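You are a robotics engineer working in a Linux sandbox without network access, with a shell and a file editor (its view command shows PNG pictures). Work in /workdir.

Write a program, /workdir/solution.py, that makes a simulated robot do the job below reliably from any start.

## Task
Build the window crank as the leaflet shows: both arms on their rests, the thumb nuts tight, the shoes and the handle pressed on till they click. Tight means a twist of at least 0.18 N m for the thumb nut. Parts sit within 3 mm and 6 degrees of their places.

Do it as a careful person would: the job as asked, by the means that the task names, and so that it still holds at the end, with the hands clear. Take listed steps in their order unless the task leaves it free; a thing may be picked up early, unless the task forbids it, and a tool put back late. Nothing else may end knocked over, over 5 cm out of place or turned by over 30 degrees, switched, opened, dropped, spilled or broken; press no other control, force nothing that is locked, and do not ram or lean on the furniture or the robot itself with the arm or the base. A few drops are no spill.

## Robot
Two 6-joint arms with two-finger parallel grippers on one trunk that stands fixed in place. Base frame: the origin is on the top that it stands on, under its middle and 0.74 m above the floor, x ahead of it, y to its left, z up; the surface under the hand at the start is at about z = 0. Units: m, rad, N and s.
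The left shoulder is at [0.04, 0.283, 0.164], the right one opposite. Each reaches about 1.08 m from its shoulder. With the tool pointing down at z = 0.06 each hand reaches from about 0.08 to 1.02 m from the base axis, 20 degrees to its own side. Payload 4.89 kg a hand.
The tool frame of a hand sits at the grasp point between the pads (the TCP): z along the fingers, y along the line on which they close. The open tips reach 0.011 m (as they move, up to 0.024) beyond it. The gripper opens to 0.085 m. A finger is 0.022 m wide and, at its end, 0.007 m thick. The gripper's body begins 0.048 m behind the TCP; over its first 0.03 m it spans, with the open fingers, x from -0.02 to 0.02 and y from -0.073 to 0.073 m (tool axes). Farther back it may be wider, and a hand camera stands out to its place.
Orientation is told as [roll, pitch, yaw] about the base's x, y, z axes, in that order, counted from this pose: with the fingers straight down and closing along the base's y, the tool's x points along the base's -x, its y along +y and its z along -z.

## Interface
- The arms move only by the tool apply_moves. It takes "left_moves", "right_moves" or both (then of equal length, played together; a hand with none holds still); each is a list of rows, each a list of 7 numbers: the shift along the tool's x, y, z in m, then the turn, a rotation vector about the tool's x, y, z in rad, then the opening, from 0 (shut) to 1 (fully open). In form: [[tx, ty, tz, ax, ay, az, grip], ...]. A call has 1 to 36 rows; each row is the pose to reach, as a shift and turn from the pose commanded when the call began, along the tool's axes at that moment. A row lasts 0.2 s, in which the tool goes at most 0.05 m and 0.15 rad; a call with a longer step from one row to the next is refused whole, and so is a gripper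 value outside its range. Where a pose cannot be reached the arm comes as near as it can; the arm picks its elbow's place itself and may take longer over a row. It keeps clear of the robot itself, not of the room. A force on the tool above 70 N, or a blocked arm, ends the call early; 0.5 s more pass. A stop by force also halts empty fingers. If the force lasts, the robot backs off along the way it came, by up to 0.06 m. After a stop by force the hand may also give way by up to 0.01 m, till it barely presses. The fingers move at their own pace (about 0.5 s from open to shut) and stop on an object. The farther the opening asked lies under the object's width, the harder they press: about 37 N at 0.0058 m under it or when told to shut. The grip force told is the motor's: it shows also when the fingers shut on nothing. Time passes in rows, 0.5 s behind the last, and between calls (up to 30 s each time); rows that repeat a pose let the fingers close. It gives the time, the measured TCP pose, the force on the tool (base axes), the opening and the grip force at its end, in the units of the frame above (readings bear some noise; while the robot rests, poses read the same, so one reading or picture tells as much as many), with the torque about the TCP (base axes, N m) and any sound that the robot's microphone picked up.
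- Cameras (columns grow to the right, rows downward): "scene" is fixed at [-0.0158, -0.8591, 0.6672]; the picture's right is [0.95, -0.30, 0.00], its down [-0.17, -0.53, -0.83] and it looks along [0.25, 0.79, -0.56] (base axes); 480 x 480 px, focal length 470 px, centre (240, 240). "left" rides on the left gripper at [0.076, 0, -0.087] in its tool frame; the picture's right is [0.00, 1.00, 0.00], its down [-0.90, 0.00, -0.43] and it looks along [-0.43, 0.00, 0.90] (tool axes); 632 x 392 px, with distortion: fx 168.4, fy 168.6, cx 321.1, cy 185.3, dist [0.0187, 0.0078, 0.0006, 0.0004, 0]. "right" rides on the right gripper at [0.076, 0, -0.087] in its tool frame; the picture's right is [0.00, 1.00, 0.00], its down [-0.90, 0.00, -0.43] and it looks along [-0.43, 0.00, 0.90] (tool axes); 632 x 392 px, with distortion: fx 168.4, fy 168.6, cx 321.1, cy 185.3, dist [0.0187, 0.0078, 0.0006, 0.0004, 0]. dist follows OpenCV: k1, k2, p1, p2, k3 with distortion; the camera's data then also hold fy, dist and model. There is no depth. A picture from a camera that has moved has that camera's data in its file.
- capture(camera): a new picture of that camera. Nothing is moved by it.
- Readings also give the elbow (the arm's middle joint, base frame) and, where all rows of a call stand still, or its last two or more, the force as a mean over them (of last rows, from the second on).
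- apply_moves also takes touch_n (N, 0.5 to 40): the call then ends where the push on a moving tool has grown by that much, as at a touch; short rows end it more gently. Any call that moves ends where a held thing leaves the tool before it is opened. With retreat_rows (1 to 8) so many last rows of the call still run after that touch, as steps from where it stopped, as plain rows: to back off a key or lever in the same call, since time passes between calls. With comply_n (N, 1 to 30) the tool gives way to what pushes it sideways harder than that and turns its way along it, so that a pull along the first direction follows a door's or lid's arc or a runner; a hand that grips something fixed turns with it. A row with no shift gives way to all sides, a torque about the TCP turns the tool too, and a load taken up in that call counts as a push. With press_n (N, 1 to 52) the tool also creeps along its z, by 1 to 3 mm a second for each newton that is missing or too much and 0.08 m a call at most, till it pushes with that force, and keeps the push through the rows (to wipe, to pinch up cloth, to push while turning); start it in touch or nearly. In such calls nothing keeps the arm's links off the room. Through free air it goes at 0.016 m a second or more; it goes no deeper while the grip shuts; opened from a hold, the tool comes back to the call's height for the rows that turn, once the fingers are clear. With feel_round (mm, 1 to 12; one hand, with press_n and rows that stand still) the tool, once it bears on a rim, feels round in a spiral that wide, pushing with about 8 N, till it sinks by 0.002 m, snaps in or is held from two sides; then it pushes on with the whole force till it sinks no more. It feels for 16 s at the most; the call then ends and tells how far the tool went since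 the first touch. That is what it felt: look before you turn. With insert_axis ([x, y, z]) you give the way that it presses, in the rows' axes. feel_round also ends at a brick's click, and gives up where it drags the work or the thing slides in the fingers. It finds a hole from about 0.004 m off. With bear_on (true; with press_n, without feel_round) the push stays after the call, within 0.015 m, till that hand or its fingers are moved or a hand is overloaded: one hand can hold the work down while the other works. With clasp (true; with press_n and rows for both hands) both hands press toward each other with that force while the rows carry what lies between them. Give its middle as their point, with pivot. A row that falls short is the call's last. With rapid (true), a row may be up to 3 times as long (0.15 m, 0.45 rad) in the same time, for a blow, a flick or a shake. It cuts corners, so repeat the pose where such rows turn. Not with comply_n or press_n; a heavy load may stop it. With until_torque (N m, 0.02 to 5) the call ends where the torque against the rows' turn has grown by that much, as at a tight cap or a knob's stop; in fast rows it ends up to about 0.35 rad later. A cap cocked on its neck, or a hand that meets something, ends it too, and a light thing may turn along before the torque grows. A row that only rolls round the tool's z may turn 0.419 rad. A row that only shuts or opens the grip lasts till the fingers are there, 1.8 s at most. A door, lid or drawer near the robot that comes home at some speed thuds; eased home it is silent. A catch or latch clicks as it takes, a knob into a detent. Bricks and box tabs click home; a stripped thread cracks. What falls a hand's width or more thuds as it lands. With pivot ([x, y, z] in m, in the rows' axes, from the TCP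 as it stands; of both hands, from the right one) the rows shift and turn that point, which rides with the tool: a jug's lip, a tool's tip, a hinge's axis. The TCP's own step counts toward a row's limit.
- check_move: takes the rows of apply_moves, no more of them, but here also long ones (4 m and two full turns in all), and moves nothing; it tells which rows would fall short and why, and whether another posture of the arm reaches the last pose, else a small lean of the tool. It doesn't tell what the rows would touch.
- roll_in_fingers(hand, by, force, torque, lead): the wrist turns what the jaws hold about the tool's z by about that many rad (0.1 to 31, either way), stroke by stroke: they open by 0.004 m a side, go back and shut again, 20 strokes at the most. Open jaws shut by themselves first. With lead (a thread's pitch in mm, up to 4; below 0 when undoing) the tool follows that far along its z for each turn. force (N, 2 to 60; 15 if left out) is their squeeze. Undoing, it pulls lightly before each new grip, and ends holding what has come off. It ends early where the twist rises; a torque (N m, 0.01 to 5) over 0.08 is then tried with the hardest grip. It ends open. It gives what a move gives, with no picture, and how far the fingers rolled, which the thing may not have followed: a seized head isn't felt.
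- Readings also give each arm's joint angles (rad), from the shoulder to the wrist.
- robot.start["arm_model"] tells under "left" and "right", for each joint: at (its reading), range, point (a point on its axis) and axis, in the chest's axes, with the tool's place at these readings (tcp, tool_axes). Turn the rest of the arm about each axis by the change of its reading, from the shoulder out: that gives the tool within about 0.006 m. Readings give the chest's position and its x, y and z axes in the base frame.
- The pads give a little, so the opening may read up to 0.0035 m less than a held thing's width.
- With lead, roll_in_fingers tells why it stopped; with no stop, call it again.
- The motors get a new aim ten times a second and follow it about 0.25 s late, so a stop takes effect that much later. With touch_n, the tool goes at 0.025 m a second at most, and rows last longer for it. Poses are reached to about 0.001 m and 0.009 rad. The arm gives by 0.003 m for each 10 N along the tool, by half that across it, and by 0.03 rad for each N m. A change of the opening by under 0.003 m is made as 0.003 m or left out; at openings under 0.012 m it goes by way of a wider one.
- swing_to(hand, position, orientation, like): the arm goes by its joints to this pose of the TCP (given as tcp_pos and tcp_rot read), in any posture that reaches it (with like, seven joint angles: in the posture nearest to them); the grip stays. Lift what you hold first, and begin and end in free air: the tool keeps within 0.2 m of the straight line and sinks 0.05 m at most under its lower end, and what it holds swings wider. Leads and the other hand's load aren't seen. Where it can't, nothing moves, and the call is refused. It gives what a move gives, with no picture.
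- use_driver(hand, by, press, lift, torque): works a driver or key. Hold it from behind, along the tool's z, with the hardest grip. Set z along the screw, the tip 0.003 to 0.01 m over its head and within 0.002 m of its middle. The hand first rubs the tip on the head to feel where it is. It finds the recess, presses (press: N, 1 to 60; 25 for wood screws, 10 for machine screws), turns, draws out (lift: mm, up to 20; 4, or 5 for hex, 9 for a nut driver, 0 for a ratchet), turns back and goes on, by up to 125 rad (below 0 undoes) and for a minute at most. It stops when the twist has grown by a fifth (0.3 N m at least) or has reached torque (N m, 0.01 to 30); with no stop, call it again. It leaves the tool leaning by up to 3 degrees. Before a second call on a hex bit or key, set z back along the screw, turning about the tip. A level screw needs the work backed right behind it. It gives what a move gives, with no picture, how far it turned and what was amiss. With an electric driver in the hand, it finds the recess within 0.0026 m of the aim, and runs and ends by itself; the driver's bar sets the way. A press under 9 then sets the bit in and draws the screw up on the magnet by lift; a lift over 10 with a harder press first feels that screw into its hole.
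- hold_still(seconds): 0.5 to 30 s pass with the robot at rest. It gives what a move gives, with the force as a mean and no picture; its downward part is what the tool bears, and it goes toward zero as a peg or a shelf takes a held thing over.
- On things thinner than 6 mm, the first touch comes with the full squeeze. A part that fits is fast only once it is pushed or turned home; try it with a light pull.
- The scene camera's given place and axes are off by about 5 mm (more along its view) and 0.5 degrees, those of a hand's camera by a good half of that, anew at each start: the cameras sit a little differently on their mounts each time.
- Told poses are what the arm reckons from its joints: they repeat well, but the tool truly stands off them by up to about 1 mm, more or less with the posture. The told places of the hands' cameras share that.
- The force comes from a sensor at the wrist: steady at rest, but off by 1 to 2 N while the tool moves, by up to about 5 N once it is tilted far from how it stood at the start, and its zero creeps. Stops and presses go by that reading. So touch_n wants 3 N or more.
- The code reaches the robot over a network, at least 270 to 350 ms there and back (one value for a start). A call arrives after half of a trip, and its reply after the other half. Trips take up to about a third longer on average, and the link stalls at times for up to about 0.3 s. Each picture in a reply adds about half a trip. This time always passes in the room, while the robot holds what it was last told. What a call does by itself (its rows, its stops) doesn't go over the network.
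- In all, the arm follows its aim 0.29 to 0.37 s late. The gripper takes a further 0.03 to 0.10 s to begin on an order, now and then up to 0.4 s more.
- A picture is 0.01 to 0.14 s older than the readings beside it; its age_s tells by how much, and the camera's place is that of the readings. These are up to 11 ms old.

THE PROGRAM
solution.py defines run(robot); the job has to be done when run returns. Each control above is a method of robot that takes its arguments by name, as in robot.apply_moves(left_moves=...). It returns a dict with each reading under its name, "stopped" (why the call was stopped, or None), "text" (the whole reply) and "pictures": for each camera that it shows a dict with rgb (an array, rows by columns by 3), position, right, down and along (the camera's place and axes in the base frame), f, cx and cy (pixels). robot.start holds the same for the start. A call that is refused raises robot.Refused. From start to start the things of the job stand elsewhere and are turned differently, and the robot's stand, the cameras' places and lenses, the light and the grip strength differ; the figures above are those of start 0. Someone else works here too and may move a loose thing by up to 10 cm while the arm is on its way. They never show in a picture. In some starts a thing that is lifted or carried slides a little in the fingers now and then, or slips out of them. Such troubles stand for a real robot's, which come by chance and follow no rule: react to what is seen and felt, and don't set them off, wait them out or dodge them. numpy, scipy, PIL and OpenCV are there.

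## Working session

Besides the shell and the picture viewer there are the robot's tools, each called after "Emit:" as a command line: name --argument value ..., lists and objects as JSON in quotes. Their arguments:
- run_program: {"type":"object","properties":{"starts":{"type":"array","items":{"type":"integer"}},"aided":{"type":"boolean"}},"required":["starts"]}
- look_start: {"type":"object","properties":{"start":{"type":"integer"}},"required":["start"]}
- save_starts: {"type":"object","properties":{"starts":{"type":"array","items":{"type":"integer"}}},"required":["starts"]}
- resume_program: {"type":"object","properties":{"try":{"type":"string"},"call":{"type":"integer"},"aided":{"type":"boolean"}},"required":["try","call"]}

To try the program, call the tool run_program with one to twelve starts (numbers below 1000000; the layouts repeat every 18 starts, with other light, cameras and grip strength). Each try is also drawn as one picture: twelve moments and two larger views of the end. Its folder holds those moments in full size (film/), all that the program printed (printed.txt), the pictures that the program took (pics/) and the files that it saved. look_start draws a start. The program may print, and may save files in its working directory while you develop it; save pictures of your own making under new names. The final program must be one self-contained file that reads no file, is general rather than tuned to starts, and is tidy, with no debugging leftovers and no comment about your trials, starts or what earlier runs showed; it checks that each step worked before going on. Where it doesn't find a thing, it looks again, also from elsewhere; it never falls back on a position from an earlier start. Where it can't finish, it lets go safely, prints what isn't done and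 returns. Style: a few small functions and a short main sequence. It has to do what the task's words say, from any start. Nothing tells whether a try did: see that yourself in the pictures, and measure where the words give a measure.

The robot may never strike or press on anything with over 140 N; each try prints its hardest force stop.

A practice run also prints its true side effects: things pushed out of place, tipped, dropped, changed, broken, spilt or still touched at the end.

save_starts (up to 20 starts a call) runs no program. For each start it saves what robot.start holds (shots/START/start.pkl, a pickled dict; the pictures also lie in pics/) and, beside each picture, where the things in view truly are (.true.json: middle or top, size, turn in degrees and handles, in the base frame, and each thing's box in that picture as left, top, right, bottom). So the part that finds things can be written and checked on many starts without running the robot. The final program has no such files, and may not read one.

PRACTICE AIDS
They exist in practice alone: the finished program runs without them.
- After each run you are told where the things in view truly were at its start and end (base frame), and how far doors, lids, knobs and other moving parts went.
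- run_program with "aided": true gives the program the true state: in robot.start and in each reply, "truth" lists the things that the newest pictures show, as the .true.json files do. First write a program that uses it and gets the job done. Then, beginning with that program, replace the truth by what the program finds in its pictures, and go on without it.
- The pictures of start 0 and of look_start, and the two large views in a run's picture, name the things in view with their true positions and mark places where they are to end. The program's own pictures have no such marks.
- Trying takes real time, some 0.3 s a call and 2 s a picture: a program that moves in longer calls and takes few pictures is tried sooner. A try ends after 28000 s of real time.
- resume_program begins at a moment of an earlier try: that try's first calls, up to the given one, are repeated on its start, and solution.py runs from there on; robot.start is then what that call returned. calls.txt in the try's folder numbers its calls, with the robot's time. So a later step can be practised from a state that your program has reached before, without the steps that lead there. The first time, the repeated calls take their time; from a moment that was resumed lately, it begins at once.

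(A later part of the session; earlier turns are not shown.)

```bash
cd /workdir; cat src/40_view.py src/45_find.py
```

```text
# ---------------------------------------------------------------- pictures

MOUNT = frame([0.0762, 0, -0.0865], [-0.4305, 0, 0.9026], Y)
TONES = np.array([[0.33, 0.34, 0.33], [1, -1, 0], [0.5, 0.5, -1]], np.float32)
MATERIALS = ("table", "wood", "brass", "grey", "white", "black")


def hues(rgb):
    """Brightness, redness and blueness, as logarithms."""
    r, g, b = np.log(cv2.GaussianBlur(rgb.astype(np.float32), (0, 0), 0.7) + 4).transpose(2, 0, 1)
    return g, r - g, b - g


def table_hue(rgb):
    """The greenest common hue of a picture; all other hues are taken against it."""
    _, red, blue = hues(rgb)
    steps = np.arange(-0.5, 0.3, 0.01)
    counts = cv2.GaussianBlur(np.histogram2d(red.ravel(), blue.ravel(), [steps, steps])[0], (0, 0), 1)
    best = np.argmax(counts * np.exp(-20 * np.maximum(steps[:-1, None], -0.22)))
    return steps[list(np.unravel_index(best, counts.shape))] + 0.005


def paint(rgb, table):
    """For each material, how much each pixel looks like it."""
    light, red, blue = hues(rgb)
    red, blue = red - np.float32(table[0]), blue - np.float32(table[1])

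    def near(r, b, r_range, b_range):
        return np.exp(-((red - r) / r_range) ** 4 - ((blue - b) / b_range) ** 4)

    table, wood, grey = near(0, 0, 0.045, 0.07), near(0.35, -0.27, 0.14, 0.2), near(0.115, 0.03, 0.065, 0.14)
    ground = table + wood + np.float32(1e-3)
    light = light - cv2.blur(light * ground, (41, 41)) / cv2.blur(ground, (41, 41))
    white = np.clip(0.5 + (light + 0.1) / 0.3, 0, 1)
    black = np.clip(0.5 - (light + 0.2) / 0.3, 0, 1) * near(0.11, 0.03, 0.09, 0.17)
    brass = np.clip(0.5 - (blue + 0.55) / 0.15, 0, 1)
    return dict(zip(MATERIALS, (table, wood, brass, grey, grey * white, black)))


def sample(image, pixels):
    return cv2.remap(image, np.atleast_3d(pixels).astype(np.float32), None, cv2.INTER_LINEAR)


class View:
    """A picture of a hand's camera, with the balls that fill the robot's arms at that moment."""

    def __init__(self, picture, hand, balls):
        self.picture, self.hand, self.balls = picture, hand, balls
        self.tool = frame(picture["position"], picture["along"], picture["right"]) @ inv(MOUNT)
        self.blockers = [(gripper_shape(hand.opening), self.tool)]

    def among(self, things):
        """Names the things that may hide what is looked for next."""
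        self.blockers[1:] = [(thing.shape, thing.pose) for thing in things if "board" not in thing.kind]
        return self

    def slopes(self):
        tones = cv2.GaussianBlur(cv2.transform(self.picture["rgb"].astype(np.float32), TONES), (0, 0), 0.8)
        return np.dstack([cv2.Sobel(tones, -1, *way, scale=1 / 8) for way in ((1, 0), (0, 1))])

    def faint(self):
        """The slope that an edge needs to stand out from the grain."""
        return 4 + 1.5 * np.median(np.abs(self.slopes[::3, ::3, 0]))

    def materials(self):
        return paint(self.picture["rgb"], self.hand.table_hue)

    @property
    def camera(self):
        return self.tool @ self.hand.mount

    @property
    def eye(self):
        return self.camera[:3, 3]

    def project(self, points):
        lens = self.picture
        x, y, z = np.moveaxis(carry(inv(self.camera), points), -1, 0)
        x, y = np.array([x, y]) / np.maximum(z, 1e-3)
        k1, k2, p1, p2, k3 = lens["dist"]
        r2 = np.minimum(x * x + y * y, 9)
        gain = 1 + r2 * (k1 + r2 * (k2 + r2 * k3))
        return np.stack([lens["f"] * (x * gain + 2 * p1 * x * y + p2 * (r2 + 2 * x * x)) + lens["cx"] - 0.5,
                         lens["fy"] * (y * gain + 2 * p2 * x * y + p1 * (r2 + 2 * y * y)) + lens["cy"] - 0.5], -1)

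    def hidden_by(self, shape, T, points, margin):
        eye = self.eye
        rays, offset = points - eye, T[:3, 3] - eye
        sideways = offset @ offset - (rays @ offset) ** 2 / (rays * rays).sum(1)
        hidden = sideways < (shape.size + margin) ** 2
        hidden[hidden] = shape.hides(T, points[hidden], eye, margin).any(0)
        return hidden

    def sees(self, points, border=3):
        """Which of the points are in the picture and not behind the robot or a blocker."""
        pixels = self.project(points)
        seen = ((pixels > border) & (pixels < np.array(self.picture["rgb"].shape[1::-1]) - 1 - border)).all(1)
        for shape, T in self.blockers:
            seen[seen] = ~self.hidden_by(shape, T, points[seen], 1.5 * MM)
        rays, spans = (points[seen] - self.eye).astype(np.float32), self.balls[:, :3] - self.eye
        far = np.linalg.norm(rays, axis=1, keepdims=True)
        grazing = np.sqrt(np.maximum((spans * spans).sum(1) - self.balls[:, 3] ** 2, 0))
        seen[seen] = ~((rays / far @ spans.T.astype(np.float32) > grazing) & (far > grazing - 0.03)).any(1)
        return seen

    def edges(self, shape, T, reach):
        """Looks for the shape's edges within reach pixels of where they should be. For each point: its place,
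        the pixels that it moves across its edge for a shift, the pixels that it is off, and the edge's clarity."""
        points, tangents = shape.edges(T, self.eye)
        keep = self.sees(points, reach + 2)
        keep[keep] = ~shape.hides(T, points[keep], self.eye).any(0)
        points, tangents = points[keep], tangents[keep]
        if not len(points):
            return points, points, np.zeros(0), np.zeros(0)
        pixels = self.project(points)
        rates = (self.project(points[:, None] + 1e-5 * np.eye(3)) - pixels[:, None]) / 1e-5
        normals = np.einsum("ni,nij->nj", tangents, rates) @ [[0, 1], [-1, 0]]
        normals /= np.linalg.norm(normals, axis=1, keepdims=True) + 1e-9
        offsets = np.arange(-reach - 0.5, reach + 0.6, 0.5)
        slopes = sample(self.slopes, pixels[:, None] + offsets[:, None] * normals[:, None])
        across = slopes[..., :3] * normals[:, None, :1] + slopes[..., 3:] * normals[:, None, 1:]
        strength = np.linalg.norm(across, axis=2)
        before, here, after = strength[:, :-2], strength[:, 1:-1], strength[:, 2:]
        peaks = np.where((here >= before) & (here >= after), here * np.exp(-(offsets[1:-1] / reach) ** 2), 0)
        best = np.arange(len(points)), peaks.argmax(1)
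        before, here, after = before[best], here[best], after[best]
        misses = offsets[best[1] + 1] + np.clip(0.25 * (before - after) / np.minimum(before - 2 * here + after, -1e-6), -0.25, 0.25)
        square = np.minimum(here ** 2 / ((slopes[best[0], best[1] + 1] ** 2).sum(1) + 1e-6) / 0.8, 1)
        clarity = (peaks[best] > 0) * square * here ** 2 / (here ** 2 + self.faint ** 2)
        return points, np.einsum("nij,nj->ni", rates, normals), misses, clarity


def fit(shape, start, views, leeway, reaches=(4, 2.5, 1.5, 1.5), axes=np.eye(3), calibrate=False):
    """The pose near start at which the shape's edges lie on those of the views. Leeway is how far it may be off
    along and about the axes, in mm and degrees. With calibrate the camera's mount is corrected as well."""
    T, hand = start, views[0].hand
    scale = np.repeat([MM, DEG], 3)
    prior = np.zeros((12, 12))
    prior[:6, :6] = np.kron(np.eye(2), axes.T) / (np.array(leeway) * scale)[:, None]
    prior[6:, 6:] = np.diag(1 / (np.array([3, 3, 4, 0.4, 0.4, 0.4]) * scale))
    count = 12 if calibrate else 6
    for reach in reaches:
        rows, misses, weights = [], [], []
        for view in views:
            points, rates, miss, clarity = view.edges(shape, T, reach)
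            R = view.camera[:3, :3]
            rows.append(np.c_[rates, np.cross(points - T[:3, 3], rates), -rates @ R, -np.cross(points - view.eye, rates) @ R])
            misses.append(miss)
            weights.append(clarity * min(1, 60 / max(len(miss), 1)) / 0.4 ** 2)
        rows, misses, weights = np.concatenate(rows)[:, :count], np.concatenate(misses), np.concatenate(weights)
        stiffness = (prior.T @ prior)[:count, :count]
        strain = np.r_[difference(T, start), difference(inv(MOUNT) @ hand.mount, np.eye(4))][:count]
        step = np.zeros(count)
        for _ in range(4):
            weighted = rows.T * (weights / (1 + ((misses - rows @ step) * 3 / reach) ** 2))
            step = np.linalg.solve(weighted @ rows + stiffness, weighted @ misses - stiffness @ strain)
        T = nudged(T, step[:6])
        if calibrate:
            hand.mount = hand.mount @ nudged(np.eye(4), step[6:])
    return T


def support(shape, T, views):
    """For each edge point in sight, from 0 to 1, how well the views bear it out."""
    found = [view.edges(shape, T, 1.5) for view in views]
    return np.concatenate([clarity * np.exp(-(misses / 0.8) ** 2) for _, _, misses, clarity in found])


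def evidence(shape, T, views):
    return (support(shape, T, views) - 0.35).sum()


# ---------------------------------------------------------------- finding things

PITCH = 2 * MM
GROUND = np.stack(np.meshgrid(np.arange(-0.04, 0.66, PITCH), np.arange(-1, 1, PITCH), 0, indexing="ij"), -1)[:, :, 0]
# The height of each kind's origin as it usually lies, and the height of the outline that it shows from above.
HEIGHTS = {"base": (0, 64), "leaflet": (0, 5), "board": (0, 9), "worm": (25, 25), "arm": (21, 25), "cover": (7, 25),
           "handle": (18, 18), "bushing": (12, 13), "shoe": (12, 12), "nut": (15, 15)}
# The heights on which each kind can lie level.
RESTS = collections.defaultdict(lambda: (0, 9), worm=(0, 9, 17.2), arm=(0, 9, 21))
LEAFLET_FOOT = Shape("grey").box((-210, 210), (0, 24), (0, 1)).made_of("any").box((-215, 215), (24, 50), (0, 1))


@functools.cache
def stencils(kind):
    """Filters, one per material, that answer to the kind's top view, for each way that it may lie;
    also their stride on the ground grid and their radius."""
    shape = LEAFLET_FOOT if kind == "leaflet" else SHAPES[kind]
    middle = (shape.skin.min(0) + shape.skin.max(0)) / 2 * [1, 1, 0]
    stride = 1 if kind in STOCK else 3
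    radius = int(np.linalg.norm((shape.skin - middle)[:, :2], axis=1).max() / PITCH / stride) + 7
    steps = np.arange(-radius, radius + 1) * PITCH * stride
    points = np.stack(np.meshgrid(steps, steps, -1, indexing="ij"), -1).reshape(-1, 3)
    found = []
    for lie in [shift(-middle), turn(np.pi * Y) @ shift(-middle)][:2 if kind == "handle" else 1]:
        labels, filters = np.full(len(points), "", object), {}
        for solid, hidden in zip(shape.solids, shape.hides(lie, points, 1e3 * Z, 0)):
            labels[hidden] = solid.material
        for material in set(labels) - {"", "any"}:
            inside = (labels == material).reshape(len(steps), -1)
            gaps = cv2.distanceTransform((~inside).astype(np.uint8), cv2.DIST_L2, 5)
            around = (gaps > 1.5 / stride) & (gaps < 1.5 + 4 / stride) & (labels != "any").reshape(gaps.shape)
            filters[material] = (inside / inside.sum() - around / around.sum()).astype(np.float32)
        for yaw in [0] if kind in ROUND else range(0, 360, 6 if kind in STOCK else 3):
            spin = cv2.getRotationMatrix2D((radius, radius), yaw, 1)
            found.append((turn(yaw * DEG * Z) @ lie, {m: cv2.warpAffine(f, spin, f.shape) / len(filters) for m, f in filters.items()}))
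    return found, stride, steps[-1]


def window(centre, radius):
    return tuple(slice(max(0, int((c - radius - low) / PITCH)), max(1, int((c + radius - low) / PITCH)))
                 for c, low in zip(centre[:2], GROUND[0, 0]))


def top_view(view, points, known):
    """The materials that the view shows at a grid of points, and where it shows them rather than the known things."""
    rays = points.reshape(-1, 3) - view.eye
    seen = view.among(()).sees(view.eye + rays)
    for thing in known:
        seen[seen] = ~view.hidden_by(thing.shape, thing.pose, view.eye - rays[seen] * view.eye[2] / rays[0, 2], 3 * MM)
    seen, pixels = seen.reshape(points.shape[:2]), view.project(points)
    return {name: np.where(seen, sample(image, pixels), np.float32(0.3)) for name, image in view.materials.items()}, seen


def sighting(kind, view, known, centre, radius, open_ground):
    """The pose within radius of centre at which the view looks most like the kind, after its score from 0 to 1."""
    origin, face = np.array(HEIGHTS[kind]) * MM
    lies, stride, rim = stencils(kind)
    points, allowed = (grid[window(centre, radius + rim)][::stride, ::stride] for grid in (GROUND, open_ground))
    points = points + face * Z
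    if min(points.shape) == 0:
        return 0, None
    maps, _ = top_view(view, points, [thing for thing in known if "board" not in thing.kind])
    allowed = allowed & (np.linalg.norm((points - centre)[..., :2], axis=2) < radius)
    best = 0, None
    for lie, filters in lies:
        scores = allowed * sum(cv2.filter2D(maps[m] - 0.3, -1, f, borderType=cv2.BORDER_CONSTANT) for m, f in filters.items())
        if scores.max() > best[0]:
            best = scores.max(), shift(points.reshape(-1, 3)[scores.argmax()] + (origin - face) * Z) @ lie
    return best


def meeting_point(views, points):
    """The point nearest to the rays from each view's eye through its point."""
    squares = [np.eye(3) - np.outer(*[unit(point - view.eye)] * 2) for view, point in zip(views, points)]
    return np.linalg.solve(sum(squares) + 1e-3 * np.eye(3), sum(S @ p for S, p in zip(squares, points)) + 1e-3 * points[0])


def refined(shape, poses, views, tilt):
    """The best of the poses after fitting, each free to tilt by about so many degrees."""
    for reaches, kept in (((5, 3), 8), ((3, 2, 1.5, 1.5), 1)):
        poses = [fit(shape, T, views, (4, 4, 4, tilt, tilt, 15), reaches) for T in poses]
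        poses = sorted(poses, key=lambda T: -evidence(shape, T, views))[:kept]
    return poses[0]


def measure(kind, views, sighted):
    """The full pose of a part from close views and the poses at which they sighted it. A part is taken to lie
    level, on the table or on its board, unless the views speak clearly for a lean."""
    shape, middle = SHAPES[kind], middle_of(kind)
    centre = shift(meeting_point(views, [carry(T, middle) for T in sighted]))
    lies = [turn(np.pi * X), np.eye(4)] if kind in ROUND else [shift(-carry(T, middle)) @ T for T in sighted]
    levels = [refined(shape, [centre @ lie], views, 0.01) for lie in lies]
    levels = [shift(0, 0, rest * MM - lowest(shape, T)) @ T for T in levels for rest in RESTS[kind]]
    level = max((fit(shape, T, views, (3, 3, 0.3, 0.01, 0.01, 5)) for T in levels), key=lambda T: evidence(shape, T, views))
    tilts = (25, 55, 90, 125, 155) if kind in ROUND else (10, 22)
    turns = [turn(tilt * DEG * heading(a)) for tilt in tilts for a in np.arange(0, 360, 30) * DEG]
    leaning = refined(shape, [centre @ R @ lie for R in turns for lie in lies[kind in ROUND:]], views, 15)
    gain = (evidence(shape, leaning, views) - evidence(shape, level, views)) / max(len(support(shape, level, views)), 1)
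    return leaning if gain > 0.09 and (kind not in ROUND or abs(leaning[2, 2]) < np.cos(7 * DEG)) else level


def lowest(shape, T):
    return carry(T, shape.skin)[:, 2].min()
```

```bash
cd /workdir; cat src/50_arm.py src/60_hand.py
```

```text
# ---------------------------------------------------------------- the arms' reach

DOWN = np.diag([-1.0, 1.0, -1.0, 1.0])
JOINTS = [0, 1, 3, 4, 5, 6]
PARKS = [np.array([pan, -0.3, 1.0, 0.7, np.pi / 2, 0.0]) for pan in (-0.7, 0.0, 0.55)]
EASE = np.array([0.3, 0.0, 1.9, 1.9, np.pi / 2, 0.0])
HAND_BALLS = np.array([[0, 0, -0.085, 0.04], [0, 0.038, -0.07, 0.03], [0, -0.038, -0.07, 0.03],
                       [0.082, 0, -0.099, 0.032], [0.05, 0, -0.12, 0.025]])


def upright(position, yaw=0.0):
    """A tool pose with the fingers straight down."""
    return shift(position) @ turn(yaw * Z) @ DOWN


def balls_along(a, b, radius, count):
    return np.c_[np.linspace(a, b, count), np.full(count, radius)]


def ball_gap(a, b):
    return (np.linalg.norm(a[:, None, :3] - b[None, :, :3], axis=2) - a[:, None, 3] - b[None, :, 3]).min()


class Arm:
    """The links of one arm. The left one is reckoned as the mirror image of a right one."""

    def __init__(self, start, side):
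        model = start["arm_model"][side]
        self.mirror = np.diag([1.0, -1.0 if side == "left" else 1.0, 1.0, 1.0])
        points = carry(self.mirror, np.array(model["point"])[JOINTS] + start["chest position"])
        tcp = carry(self.mirror, np.add(model["tcp"], start["chest position"]))
        across = heading(model["at"][0] + np.pi / 2)
        flat = points - np.outer(points @ across, across)
        link = unit(carry(self.mirror, model["axis"][5]))
        self.root = points[0]
        self.offsets = (points - self.root) @ across
        self.upper, self.fore = np.linalg.norm(flat[2:4] - flat[1:3], axis=1)
        self.wrist = abs((points[5] - points[4]) @ link)
        self.tool = np.linalg.norm(np.cross(tcp - points[4], link))
        self.limits = np.array(model["range"])[JOINTS] + [0.04, -0.04]

    def solve(self, T):
        """The joint angles for a tool pose, elbow up; None if it is out of reach."""
        T = self.mirror @ T @ self.mirror
        z = T[:3, 2]
        centre = T[:3, 3] - self.tool * z - self.root
        radius = np.hypot(*centre[:2])
        if radius < self.offsets[4] + 0.02:
            return None
        pan = np.arctan2(centre[1], centre[0]) - np.arcsin(self.offsets[4] / radius)
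        forward, across = heading(pan), heading(pan + np.pi / 2)
        if abs(z @ across) > 0.93:
            return None
        link = unit(np.cross(z, across))
        out, up = (centre - self.wrist * link) @ np.c_[forward, Z]
        bend = (out ** 2 + up ** 2 - self.upper ** 2 - self.fore ** 2) / (2 * self.upper * self.fore)
        if abs(bend) > 0.97:
            return None
        bend = np.arccos(bend)
        lift = np.arctan2(out, up) - np.arctan2(self.fore * np.sin(bend), self.upper + self.fore * np.cos(bend))
        nod = lift + bend + np.arctan2(link[2], link @ forward)
        roll = np.arctan2(T[:3, 1] @ link, -T[:3, 0] @ link)
        angles = np.array([pan, lift, bend, nod, np.arccos(z @ across), roll])
        return angles if ((self.limits[:, 0] < angles) & (angles < self.limits[:, 1])).all() else None

    def chain(self, angles):
        """The tool pose at these angles, and balls that fill the arm's root, its forearm and its hand."""
        pan, lift, bend, nod, swing, roll = angles
        forward, across = heading(pan), heading(pan + np.pi / 2)
        upper, fore, link = (np.sin(a) * forward + np.cos(a) * Z
                             for a in (lift, lift + bend, lift + bend - nod + np.pi / 2))
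        z = np.cos(swing) * across + np.sin(swing) * np.cross(across, link)
        elbow = self.root + self.upper * upper
        wrist = elbow + self.fore * fore + self.offsets[3] * across
        knuckle = wrist + (self.offsets[4] - self.offsets[3]) * across
        centre = knuckle + self.wrist * link
        T = frame(centre + self.tool * z, z, -link) @ turn(roll * Z)
        side = self.offsets[1] * across
        root = np.r_[balls_along(self.root - 0.15 * Z, self.root + 0.02 * Z, 0.066, 5),
                     balls_along(self.root, self.root + 1.1 * side, 0.062, 4),
                     balls_along(self.root + side, elbow + side, 0.055, 10)]
        forearm = np.r_[balls_along(elbow + 1.1 * side, elbow, 0.062, 4), balls_along(elbow, wrist, 0.045, 10)]
        hand = np.r_[balls_along(wrist - 0.02 * across, knuckle, 0.042, 4),
                     balls_along(knuckle - 0.02 * link, centre, 0.042, 4),
                     balls_along(centre - 0.02 * z, centre + 0.14 * z, 0.04, 5),
                     np.c_[carry(T, HAND_BALLS[:, :3]), HAND_BALLS[:, 3]]]
        return (self.mirror @ T @ self.mirror, *(balls @ self.mirror for balls in (root, forearm, hand)))


# ---------------------------------------------------------------- the hands

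FULL = 0.085
TIGHT = 0.27  # N m, half as much again as the nuts need


class Trouble(Exception):
    """A step went wrong or cannot be done as things stand."""


class NoWay(Trouble):
    """The planned pose cannot be reached; nothing is amiss with the work."""


def tip_reach(opening):
    """How far the finger tips stand beyond the TCP: they swing forward as they shut."""
    return np.sqrt(0.0575 ** 2 - (opening / 2 - 0.0057) ** 2) - 0.033


@functools.lru_cache(64)
def finger_points(opening):
    """Points on the skin of both fingers, in the tool frame."""
    pad = [(x, y, z) for x in (-11, -5.5, 0, 5.5, 11) for y in (0, 7) for z in (0, 6, 12, 20, 28, 37)]
    back = [(x, y, z) for x in (-8, 0, 8) for y, z in ((11, 9), (15, 17), (20, 26), (26, 36), (32, 46), (34, 58))]
    points = np.array(pad + back) * MM * [1, 1, -1] + [0, opening / 2, tip_reach(opening)]
    return np.r_[points, points * [1, -1, 1]]


def gripper_shape(opening):
    s, tip, inner = Shape(), tip_reach(opening) / MM, opening / 2 / MM
    for k in (-1, 1):
        s.box((-11, 11), (k * (inner + 1.5), k * (inner + 7)), (tip - 38, tip - 1.5))
        s.box((-8, 8), (k * (inner + 5), k * (inner + 13)), (tip - 45, tip - 7))
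        s.box((-20, 20), (k * (0.72 * inner + 2), k * (inner + 34)), (-90, tip - 42))
    return s.box((-20, 20), (-75, 75), (-140, -50)).box((-38, 38), (-75, 75), (-140, -70))


def steps_needed(poses, step):
    gaps = np.array([difference(b, a) for a, b in zip(poses, poses[1:])])
    return max(np.linalg.norm(gaps[:, :3], axis=1).max() / step, np.linalg.norm(gaps[:, 3:], axis=1).max() / 0.14)


def straight(start, goal, step=0.04):
    count = max(1, int(np.ceil(steps_needed([start, goal], step))))
    return [nudged(start, difference(goal, start) * k / count) for k in range(1, count + 1)]


class Hand:
    def __init__(self, robot, side):
        self.robot, self.side = robot, side
        self.arm = Arm(robot.start, side)
        self.mount, self.table_hue = MOUNT, None
        self.skew = np.eye(4)  # where this hand sees the base, in the frame of the base
        self.load, self.hold = None, None  # the part in the fingers, and its pose in the tool frame
        self.source = None  # the pose in which that part lay
        self.gap, self.heard = FULL, ""
        self.barred = []  # postures that the robot's own guard has turned down
        self.read(robot.start)
        self.aim = self.pose

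    def read(self, reply):
        self.reply = reply
        self.heard += str(reply.get("heard", ""))
        self.pose = shift(reply[self.side + "_tcp_pos"])
        self.pose[:3, :3] = Rotation.from_euler("xyz", reply[self.side + "_tcp_rot"]).as_matrix() @ DOWN[:3, :3]
        self.angles = np.array(reply[self.side + "_joint angles"])[JOINTS]
        self.opening = reply[self.side + "_opening"]
        self.force = np.array(reply[self.side + "_force"])
        if self.load:
            self.load.pose = self.pose @ self.hold

    def call(self, control, **arguments):
        try:
            return getattr(self.robot, control)(**arguments)
        except self.robot.Refused as refusal:
            raise Trouble(f"{control} was refused: {refusal}") from None

    def carry_as(self, T):
        """Notes the load's present pose."""
        self.load.pose, self.hold = T, inv(self.pose) @ T

    def check_load(self):
        """Raises Trouble if the fingers have lost their load, and notes where the part may have landed."""
        if self.load and self.opening < 0.6 * self.load.width:
            part, self.load = self.load, None
            part.pose = shift(*part.middle[:2], 0.012) @ shift(-middle_of(part.kind))
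            raise Trouble(f"the {part.kind} slipped out of the fingers")

    def rows(self, poses):
        """The poses as rows from the present aim, with turns that go on smoothly past half a round."""
        rows, last = [], np.zeros(3)
        for T in inv(self.aim) @ np.array(poses):
            ways = rotvec(T) - np.outer((0, 1, -1), unit(rotvec(T) + 1e-12) * 2 * np.pi)
            last = min(ways, key=lambda way: np.linalg.norm(way - last))
            rows.append([*map(float, T[:3, 3]), *map(float, last), self.gap / FULL])
        return {self.side + "_moves": rows}

    def dares(self, poses):
        """Whether the robot's own guard lets the arm go through the poses. Notes the posture at which it does not."""
        poses = [poses[k] for k in np.linspace(len(poses) - 1, 0, min(len(poses), 36)).round().astype(int)[::-1]]
        short = re.search(r"fall short: row (\d+)", self.call("check_move", **self.rows(poses))["text"])
        if short:
            self.barred.append(self.arm.solve(poses[int(short[1]) - 1]))
        return not short

    def follow(self, poses, **options):
        """Runs the poses as rows. Returns why the arm stopped, if it did."""
        while poses:
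            poses = [T for a, b in zip([self.aim, *poses], poses) for T in straight(a, b, 0.048)]
            run, poses = poses[:36], poses[36:]
            self.read(self.call("apply_moves", **self.rows(run), **options))
            aim = run[-1]
            error = difference(self.pose, aim)
            if self.reply["stopped"] or "press_n" in options or np.linalg.norm(error[:3]) > 3 * MM:
                self.aim = self.pose
            else:
                self.aim = nudged(aim, error * np.repeat([1.0 if distance(aim, self.aim) > 0.04 else 0.4, 0.3], 3))
            self.check_load()
            if self.reply["stopped"] or distance(self.pose, aim) > 0.02 and not options:
                return self.reply["stopped"] or "it fell short"
        return None

    def glide(self, goal, step=0.04, **options):
        return self.follow(straight(self.aim, goal, step), **options)

    def settle(self, goal):
        """Goes to the pose, and tries again while the joints' friction leaves the tool off it."""
        for _ in range(5):
            self.glide(goal)
            if distance(self.pose, goal) < 0.3 * MM and np.linalg.norm(difference(self.pose, goal)[3:]) < 0.25 * DEG:
                break

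    def press(self, force, way=None, rows=2, **options):
        """Pushes along the tool, or in the given direction."""
        if way is not None:
            options["insert_axis"] = [float(c) for c in way @ self.aim[:3, :3]]
        self.follow([self.aim] * rows, press_n=force, **options)

    def screw(self):
        """Rolls the nut between the fingers down its thread. Returns whether it came tight."""
        for _ in range(5):
            self.read(self.call("roll_in_fingers", hand=self.side, by=31, force=20, torque=TIGHT, lead=1.5))
            self.aim = self.pose
            if "stopped:" in self.reply["text"]:
                break
        return "torque asked for" in self.reply["text"]

    def set_gap(self, gap):
        self.gap = float(np.clip(gap, 0, FULL))
        self.follow([self.aim])

    def let_go(self, play=8 * MM):
        self.load = None
        self.set_gap(self.opening + play)

    def strain(self, T):
        """How unlike the arm's ease a tool pose is."""
        angles = self.arm.solve(T)
        if angles is None:
            return np.inf
        return (angle_between(T[:3, 2], -Z) / (35 * DEG)) ** 2 + 0.12 * np.abs(angles - EASE).sum()
```

```bash
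cd /workdir; cat src/70_cell.py src/75_scout.py
```

```text
# ---------------------------------------------------------------- the workplace and ways through it

SKIES = (0.08, 0.15, 0.19)  # heights of travel; a part is carried at the lowest that is clear
MAST = np.r_[balls_along([0, 0, 0.03], [0, 0, 0.08], 0.06, 2), balls_along([0.04, 0, 0.09], [-0.08, 0, 0.09], 0.035, 4),
             balls_along([-0.01, 0, 0.1], [-0.2, 0, 1.0], 0.04, 16)]


def ground_index(points):
    cells = np.round((points[..., :2] - GROUND[0, 0, :2]) / PITCH).astype(int)
    return tuple(np.clip(cells, 0, np.array(GROUND.shape[:2]) - 1).T)


class Cell:
    """The robot's hands and what is known of the bench. Whatever else stands on it counts as clutter."""

    def __init__(self, robot):
        self.hands = [Hand(robot, side) for side in ("left", "right")]
        self.things = [Thing("foot", shift(carry(hand.arm.mirror, hand.arm.root) * [1, 1, 0])) for hand in self.hands]
        self.base = None
        self.wall = 0.63  # how far ahead the bench ends
        self.clutter_top, self.clutter_gaps = 0.0, np.ones(GROUND.shape[:2])
        self.dice = np.random.default_rng(0)

    def other(self, hand):
        return self.hands[hand is self.hands[0]]

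    def all(self, kind):
        return [thing for thing in self.things if thing.kind == kind]

    def besides(self, *things):
        return [thing for thing in self.things if thing not in things]

    def room(self, balls, but=()):
        """How far the balls keep from the table, the wall, the clutter and the known things."""
        centres, radii = balls[:, :3], balls[:, 3]
        clutter = np.hypot(self.clutter_gaps[ground_index(centres)], np.maximum(centres[:, 2] - self.clutter_top, 0))
        least = (np.min([clutter, centres[:, 2], self.wall - centres[:, 0]], axis=0) - radii).min()
        for thing in self.besides(*but, *(hand.load for hand in self.hands)):
            near = np.linalg.norm(centres - thing.pose[:3, 3], axis=1) - radii < thing.shape.size + least
            if least > 0 and near.any():
                least = min(least, (thing.shape.clearance(thing.pose, centres[near]) - radii[near]).min())
        return least

    def clear(self, hand, angles, others, margin, gaps=None, but=()):
        """Whether the arm at these angles is clear of the room, of itself and of the other arm in one of its postures.
        The fingers are taken with the given gaps, or else as they are now and with their load."""
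        if angles is None:
            return False
        T, root, forearm, front = hand.arm.chain(angles)
        points = [finger_points(gap) for gap in gaps or [hand.opening]]
        if hand.load and not gaps:
            points.append(carry(hand.hold, hand.load.shape.skin))
        fingers = np.pad(carry(T, np.concatenate(points)), ((0, 0), (0, 1)))
        if self.room(fingers, but) < margin or self.room(np.r_[forearm, front], but) < 6 * MM:
            return False
        tool = np.r_[front[-10:], fingers[::9]]
        moving = np.r_[root[9:], forearm, front, fingers[::9]]
        if ball_gap(root, np.r_[front, tool]) < 0.028 or ball_gap(forearm, tool) < 0.02 or ball_gap(MAST, moving) < 0.025:
            return False
        arm = self.other(hand).arm
        return any(ball_gap(moving, np.concatenate(arm.chain(q)[1:])) > 0.028 for q in others)

    def reaches(self, hand, poses, margin, **how):
        """Whether the hand can take these poses, and rise from the last, once the other arm has made room."""
        poses = [*poses, *(shift(lift * Z) @ poses[-1] for lift in (0.04, 0.08))]
        return all(self.clear(hand, hand.arm.solve(T), PARKS, margin, **how) for T in poses)

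    def rise(self, hand, T, sky, others):
        """Rows from T straight up to the travelling height, as far as they are clear, with a pause at the top."""
        lift = max(sky - T[2, 3], min(0.035, SKIES[-1] - T[2, 3]))
        rows = straight(T, shift(lift * Z) @ T, 0.02) if lift > 0.005 else []
        rows = list(itertools.takewhile(lambda T: self.clear(hand, hand.arm.solve(T), others, 0.1 * MM), rows))
        return rows + rows[-1:]

    def sweep(self, hand, stations, sky, others):
        """Rows that go by the joints through the stations, high except near both ends. None if they are not clear."""
        ends = [hand.arm.chain(q)[0][:3, 3] for q in (stations[0], stations[-1])]
        rows = []
        for a, b in zip(stations, stations[1:]):
            count = int(10 * steps_needed([hand.arm.chain(q)[0] for q in np.linspace(a, b, 11)], 0.042)) + 1
            for q in np.linspace(a, b, count + 1)[1:]:
                rows.append(hand.arm.chain(q)[0])
                x, y, z = rows[-1][:3, 3]
                floor = min([sky] + [end[2] + 0.4 * np.hypot(x - end[0], y - end[1]) for end in ends]) - 0.015
                margin = np.interp(min(np.linalg.norm(rows[-1][:3, 3] - end) for end in ends), (0.01, 0.05), (4, 15))
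                if z < floor or not self.clear(hand, q, others, margin * MM):
                    return None
            rows.append(rows[-1])
        return rows

    def route(self, hand, goal, others):
        """Rows to the goal: up, across and down, with detours where needed. None if no clear way is found."""
        here, there = hand.arm.solve(hand.aim), hand.arm.solve(goal)
        if not self.clear(hand, there, others, 1 * MM):
            return None
        for sky in SKIES[int(not hand.load and distance(hand.aim, goal) > 0.12):]:
            up, down = self.rise(hand, hand.aim, sky, others), self.rise(hand, goal, sky, others)
            start = hand.arm.solve(up[-1]) if up else hand.angles if here is None else here
            end = hand.arm.solve(down[-1]) if down else there
            for attempt in range(160 if sky == SKIES[-1] else 1):
                detour = [self.waypoint(hand, start + share * (end - start), attempt % 2)
                          for share in np.sort(self.dice.random(min(2, -(-attempt // 50))))]
                rows = all(q is not None for q in detour) and self.sweep(hand, [start, *detour, end], sky, others)
                if rows:
                    return up + rows + down[-3::-1] + [goal]
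        return None

    def waypoint(self, hand, angles, by_joints):
        """Joint angles some way off the given ones, by chance."""
        if by_joints:
            return hand.arm.solve(hand.arm.chain(angles + self.dice.normal(0, 0.3, 6))[0])
        return hand.arm.solve(shift(self.dice.normal([0.02, 0, 0.06], [0.07, 0.09, 0.06])) @ hand.arm.chain(angles)[0])

    def drive(self, hand, rows):
        stopped = hand.follow(rows)
        if stopped:
            raise Trouble(f"the {hand.side} hand was stopped on its way: {stopped}")

    def park(self, hand, parks=PARKS):
        for park in parks:
            rows = self.route(hand, hand.arm.chain(park)[0], [self.other(hand).angles])
            if rows:
                self.drive(hand, rows)
                return True
        return False

    def travel(self, hand, goal, then=()):
        """Takes the hand to the goal, after the other arm has made room for it and for the poses to follow."""
        other = self.other(hand)

        def way(posture):
            there = np.concatenate(other.arm.chain(posture)[1:])
            if all(q is not None and ball_gap(np.concatenate(hand.arm.chain(q)[1:]), there) > 0.028
                   for q in map(hand.arm.solve, then)):
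                return self.route(hand, goal, [posture])

        for last in (False, True):
            rows = way(other.angles)
            if rows:
                return self.drive(hand, rows)
            for park in PARKS:
                rows = way(park)
                if rows and self.park(other, [park]):
                    return self.drive(hand, rows)
            if last or not self.park(hand):
                raise NoWay(f"there is no clear way for the {hand.side} hand")

    def robot_balls(self, hand):
        """Balls that fill what the hand's camera may see of the robot, apart from its own gripper."""
        balls = [*hand.arm.chain(hand.angles)[1:3], *self.other(hand).arm.chain(self.other(hand).angles)[1:], MAST]
        return np.concatenate(balls) + [0, 0, 0, 0.012]

    def look(self, hand):
        picture = hand.call("capture", camera=hand.side)["pictures"][hand.side]
        if hand.table_hue is None:
            hand.table_hue = table_hue(picture["rgb"])
        return View(picture, hand, self.robot_balls(hand))

    def viewpoints(self, point, reach, hands, unlike, facing):
        """Hands and tool poses that show the point from about this far, best first: from another side than the
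        given views, or in the given direction."""
        options = []
        for hand, yaw, lean, further in itertools.product(hands, np.arange(0, 360, 20), (0, -20, 20, -40), (0, 0.04, 0.1, 0.18)):
            T = turn(yaw * DEG * Z) @ turn(lean * DEG * Y) @ DOWN
            sight = T[:3, :3] @ unit([-np.interp(reach, (0.15, 0.2), (0.4, 0.15)), 0, 1])
            T = shift(point - (reach + further) * sight) @ T @ shift(-MOUNT[:3, 3])
            angles = hand.arm.solve(T)
            if angles is not None:
                cost = 12 * sum(max(0, 0.65 - angle_between(sight, point - view.eye)) for view in unlike)
                cost += 6 * angle_between(sight, facing) if facing is not None else abs(lean) / 25
                options.append((cost + 25 * further + 0.15 * np.abs(angles - hand.angles).sum(), hand, T))
        for _, hand, T in sorted(options, key=lambda option: option[0]):
            if self.reaches(hand, [T], 12 * MM, gaps=[FULL]) and self.in_sight(point, carry(T, MOUNT[:3, 3])):
                yield hand, T

    def in_sight(self, point, eye):
        tall = self.all("base") + self.all("leaflet") + self.all("foot")
        return not any(thing.shape.hides(thing.pose, point[None] + unit(eye - point) * 0.015, eye).any() for thing in tall)

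    def look_at(self, point, reach, hands=None, unlike=(), facing=None):
        hands = [hand for hand in hands or self.hands if not hand.load]
        for hand, T in itertools.islice(self.viewpoints(point, reach, hands, unlike, facing), 0, 15, 3):
            with contextlib.suppress(NoWay):
                self.travel(hand, T)
                if hand.gap < FULL:
                    hand.set_gap(FULL)
                return self.look(hand)
        raise NoWay(f"no hand can look at {np.round(point, 3)}")

    def move_base(self, T):
        self.base.pose = T
        for thing in self.things:
            if thing.seat is not None:
                thing.pose = T @ thing.seat


# ---------------------------------------------------------------- getting to know the bench

LIKENESS = {"base": 0.3, "leaflet": 0.3, "board": 0.3, "cover": 0.55, "arm": 0.55, "worm": 0.5, "handle": 0.65,
            "nut": 0.4, "bushing": 0.45, "shoe": 0.42}


def survey(cell):
    """Pictures of the whole bench from above the leaflet's height."""
    views, x = [], cell.dice.uniform(0.33, 0.38)
    for hand in cell.hands:
        hand.glide(shift(0, 0, max(0.0, 0.36 - hand.pose[2, 3])) @ hand.aim)
    for hand, side in zip(cell.hands, (1, -1)):
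        for y in (0.1, 0.38, 0.66):
            with contextlib.suppress(NoWay):
                cell.travel(hand, upright([x, side * y, 0.33]) @ turn(12 * DEG * Y))
                views.append(cell.look(hand))
        cell.park(hand)
    return views


def best_sighting(cell, kind, views, radius, centre=None, but=()):
    """The best likeness of the kind in the views, near the given centre or else below each camera, with its pose."""
    found = [sighting(kind, view, cell.besides(*but), view.eye if centre is None else centre, radius, cell.clutter_gaps > 0.01)
             for view in views]
    return max(found, key=lambda pair: pair[0])


def find_fixture(cell, kind, views, radius, centre=None):
    score, T = best_sighting(cell, kind, views, radius, centre)
    if score < LIKENESS[kind]:
        raise Trouble(f"the {kind} was not found")
    views = [view.among(cell.things) for view in views]
    return Thing(kind, fit(SHAPES[kind], T, views, (8, 8, 0.1, 0.1, 0.1, 3), (4, 3, 2)))


def map_clutter(cell, views):
    """Marks as clutter each wide patch that no view shows as bare table and no known thing accounts for."""
    bare = np.zeros(GROUND.shape[:2], bool)
    for view in views:
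        maps, seen = top_view(view, GROUND, ())
        bare |= seen & (maps["table"] > 0.5)
    points = GROUND[~bare]
    bare[~bare] = np.min([thing.shape.clearance(thing.pose, points) for thing in cell.things], axis=0) < 0.02
    clutter = cv2.morphologyEx((~bare).astype(np.uint8), cv2.MORPH_OPEN, cv2.getStructuringElement(cv2.MORPH_ELLIPSE, (31, 31)))
    cell.clutter_top, cell.clutter_gaps = 0.145, PITCH * cv2.distanceTransform(1 - clutter, cv2.DIST_L2, 5)


def calibrate(cell, hand):
    """Corrects the hand's camera from four views of the base, and notes where this hand sees the base."""
    base, views = cell.base, []
    for reach in (0.2, 0.17, 0.17, 0.17):
        views.append(cell.look_at(carry(base.pose, 0.1 * Z), reach - 0.02, [hand], views).among(cell.besides(base)))
    T = fit(base.shape, base.pose, views, (5, 5, 0.5, 0.1, 0.1, 2), (6, 4, 3, 2, 1.5, 1.5), calibrate=True)
    if support(base.shape, T, views).mean() < 0.3:
        raise Trouble("the base does not look as it should")
    if hand is cell.hands[0]:
        cell.move_base(T)
    hand.skew = inv(base.pose) @ T


def shows_label(cell, T):
    """Whether the base, taken at this pose, is paler at the label's place than above and below it."""
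    view = cell.look_at(carry(T, [0.1, -0.045, 0.033]), 0.24, facing=T[:3, 1] - 0.9 * Z).among(cell.besides(cell.base))
    redness = []
    for heights in ((30, 33, 37), (9, 13, 53)):
        points = carry(T, MM * np.array(list(itertools.product(range(55, 150, 4), [-45.3], heights))))
        if view.sees(points).mean() < 0.3:
            return False
        redness.append(np.median(sample(hues(view.picture["rgb"])[1], view.project(points[None, view.sees(points)]))))
    return redness[1] - redness[0] > 0.09


def face_crank_side(cell):
    """Turns the base's frame so that the side with the label is at -y."""
    for T in sorted((cell.base.pose, cell.base.pose @ turn(np.pi * Z)), key=lambda T: -T[0, 1]):
        with contextlib.suppress(NoWay):
            if shows_label(cell, T):
                return cell.move_base(T)
    raise Trouble("the crank side's label was not found")


def notice(cell, views, radius=0.22):
    """Adds the parts that are still missing from the stock and show in the views."""
    for kind, count in STOCK.items():
        while len(cell.all(kind)) < count:
            score, T = best_sighting(cell, kind, views, radius)
            if score < LIKENESS[kind]:
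                break
            cell.things.append(Thing(kind, T))


def take_stock(cell, board):
    """Looks over a parts board and around it, and tells from the parts on it where its rails or cradles are."""
    views = [cell.look_at(carry(board.pose, [0, y, 0.01]), 0.27, facing=0.1 * X - Z) for y in (-0.07, 0.07)]
    board.pose = fit(board.shape, board.pose, [view.among(cell.things) for view in views], (4, 4, 0.1, 0.1, 0.1, 2))
    notice(cell, views)
    for kind, name in (("worm", "worm board"), ("arm", "gear board")):
        for x, y, _ in (carry(inv(board.pose), part.middle) for part in cell.all(kind)):
            if abs(x) < 0.09 and abs(y) < 0.145:
                board.shape, board.pose = SHAPES[name], board.pose @ turn(np.pi * (y < 0) * Z)


def get_to_know(cell):
    views = survey(cell)
    cell.things, cell.clutter_gaps = cell.all("foot"), np.ones(GROUND.shape[:2])
    cell.base = find_fixture(cell, "base", views, 0.36)
    cell.things.append(cell.base)
    for kind, offset, radius in (("leaflet", 0.2 * X, 0.35), ("board", 0.31 * Y, 0.18), ("board", -0.31 * Y, 0.18)):
        cell.things.append(find_fixture(cell, kind, views, radius, cell.base.pose[:3, 3] + offset))
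    cell.wall = cell.all("leaflet")[0].pose[0, 3] + 0.16
    map_clutter(cell, views)
    face_crank_side(cell)
    for hand in cell.hands:
        calibrate(cell, hand)
    for board in cell.all("board"):
        take_stock(cell, board)
    for kind, count in STOCK.items():
        near = np.mean([part.middle for part in cell.all(kind)] or [cell.base.middle], axis=0)
        search(cell, near, lambda: len(cell.all(kind)) == count, tries=4)


def find_base_again(cell):
    """Looks whether the base has been pushed, and follows it."""
    base, views = cell.base, []
    for _ in range(3):
        views.append(cell.look_at(base.middle, 0.25, [views[0].hand] if views else None, views))
        skew, built = views[0].hand.skew, [thing for thing in cell.things if thing.seat is not None]
        sighted = best_sighting(cell, "base", views, 0.15, base.middle, [base, *built])[1]
        starts = [base.pose @ skew, *(sighted @ turn(a * Z) for a in (0, np.pi) if sighted is not None)]
        for T in (T for T in starts if T[:3, 0] @ base.pose[:3, 0] > 0):
            cell.move_base(T @ inv(skew))
            T = fit(base.shape, T, [view.among(cell.besides(base)) for view in views], (5, 5, 0.3, 0.05, 0.05, 2), (5, 3, 2, 1.5))
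            if support(base.shape, T, views).mean() > 0.35:
                return cell.move_base(T @ inv(skew))
        cell.move_base(starts[0] @ inv(skew))
    raise Trouble("the base was not found again")


def loose(cell, kind):
    return [part for part in cell.all(kind) if part.seat is None]


def search(cell, around, found, tries=99):
    """Looks for missing parts until found() holds, first around the given point, then all over the job's place."""
    spots = [np.array([x, cell.base.pose[1, 3] + y, 0]) for x in (0.16, 0.42) for y in (-0.45, -0.22, 0, 0.22, 0.45)]
    spots = [around * [1, 1, 0], *sorted(spots, key=lambda spot: np.linalg.norm(spot - around))]
    for facing, spot in itertools.islice(itertools.product((-Z, -0.5 * X - Z), spots), tries):
        if not found():
            with contextlib.suppress(NoWay):
                notice(cell, [cell.look_at(spot, 0.28, facing=facing)])
    return found()


def inspect(cell, part):
    """Measures a loose part from close by, following it if it has been moved. Returns whether it was there."""
    kind, views, sighted = part.kind, [], []
    for _ in range(6):
        hands = [views[0].hand] if views else None
        try:
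            view = cell.look_at(part.middle, 0.125 + min(part.shape.size, 0.07), hands, views)
        except NoWay:
            break
        for radius in (0.03, 0.15):
            score, T = best_sighting(cell, kind, [view], radius, part.middle, [part])
            if score > LIKENESS[kind]:
                break
        else:
            break
        if np.linalg.norm(carry(T, middle_of(kind)) - part.middle) > 0.03:
            part.pose, views, sighted = T, [], []
            continue
        views.append(view)
        sighted.append(T)
        if len(views) > 1:
            part.pose = measure(kind, [view.among(cell.besides(part)) for view in views], sighted)
            if len(views) > 2 or abs(part.pose[2, 2]) > np.cos(1 * DEG):
                return True
    cell.things.remove(part)
    return False


def locate(cell, kind, near):
    """The loose part of the kind that lies nearest to the point, freshly measured."""
    for _ in range(5):
        if not search(cell, near, lambda: loose(cell, kind)):
            raise Trouble(f"no loose {kind} was found")
        part = min(loose(cell, kind), key=lambda part: np.linalg.norm(part.middle - near))
        if inspect(cell, part):
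            return part
        near = part.middle
    raise Trouble(f"no {kind} could be made out from close by")
```

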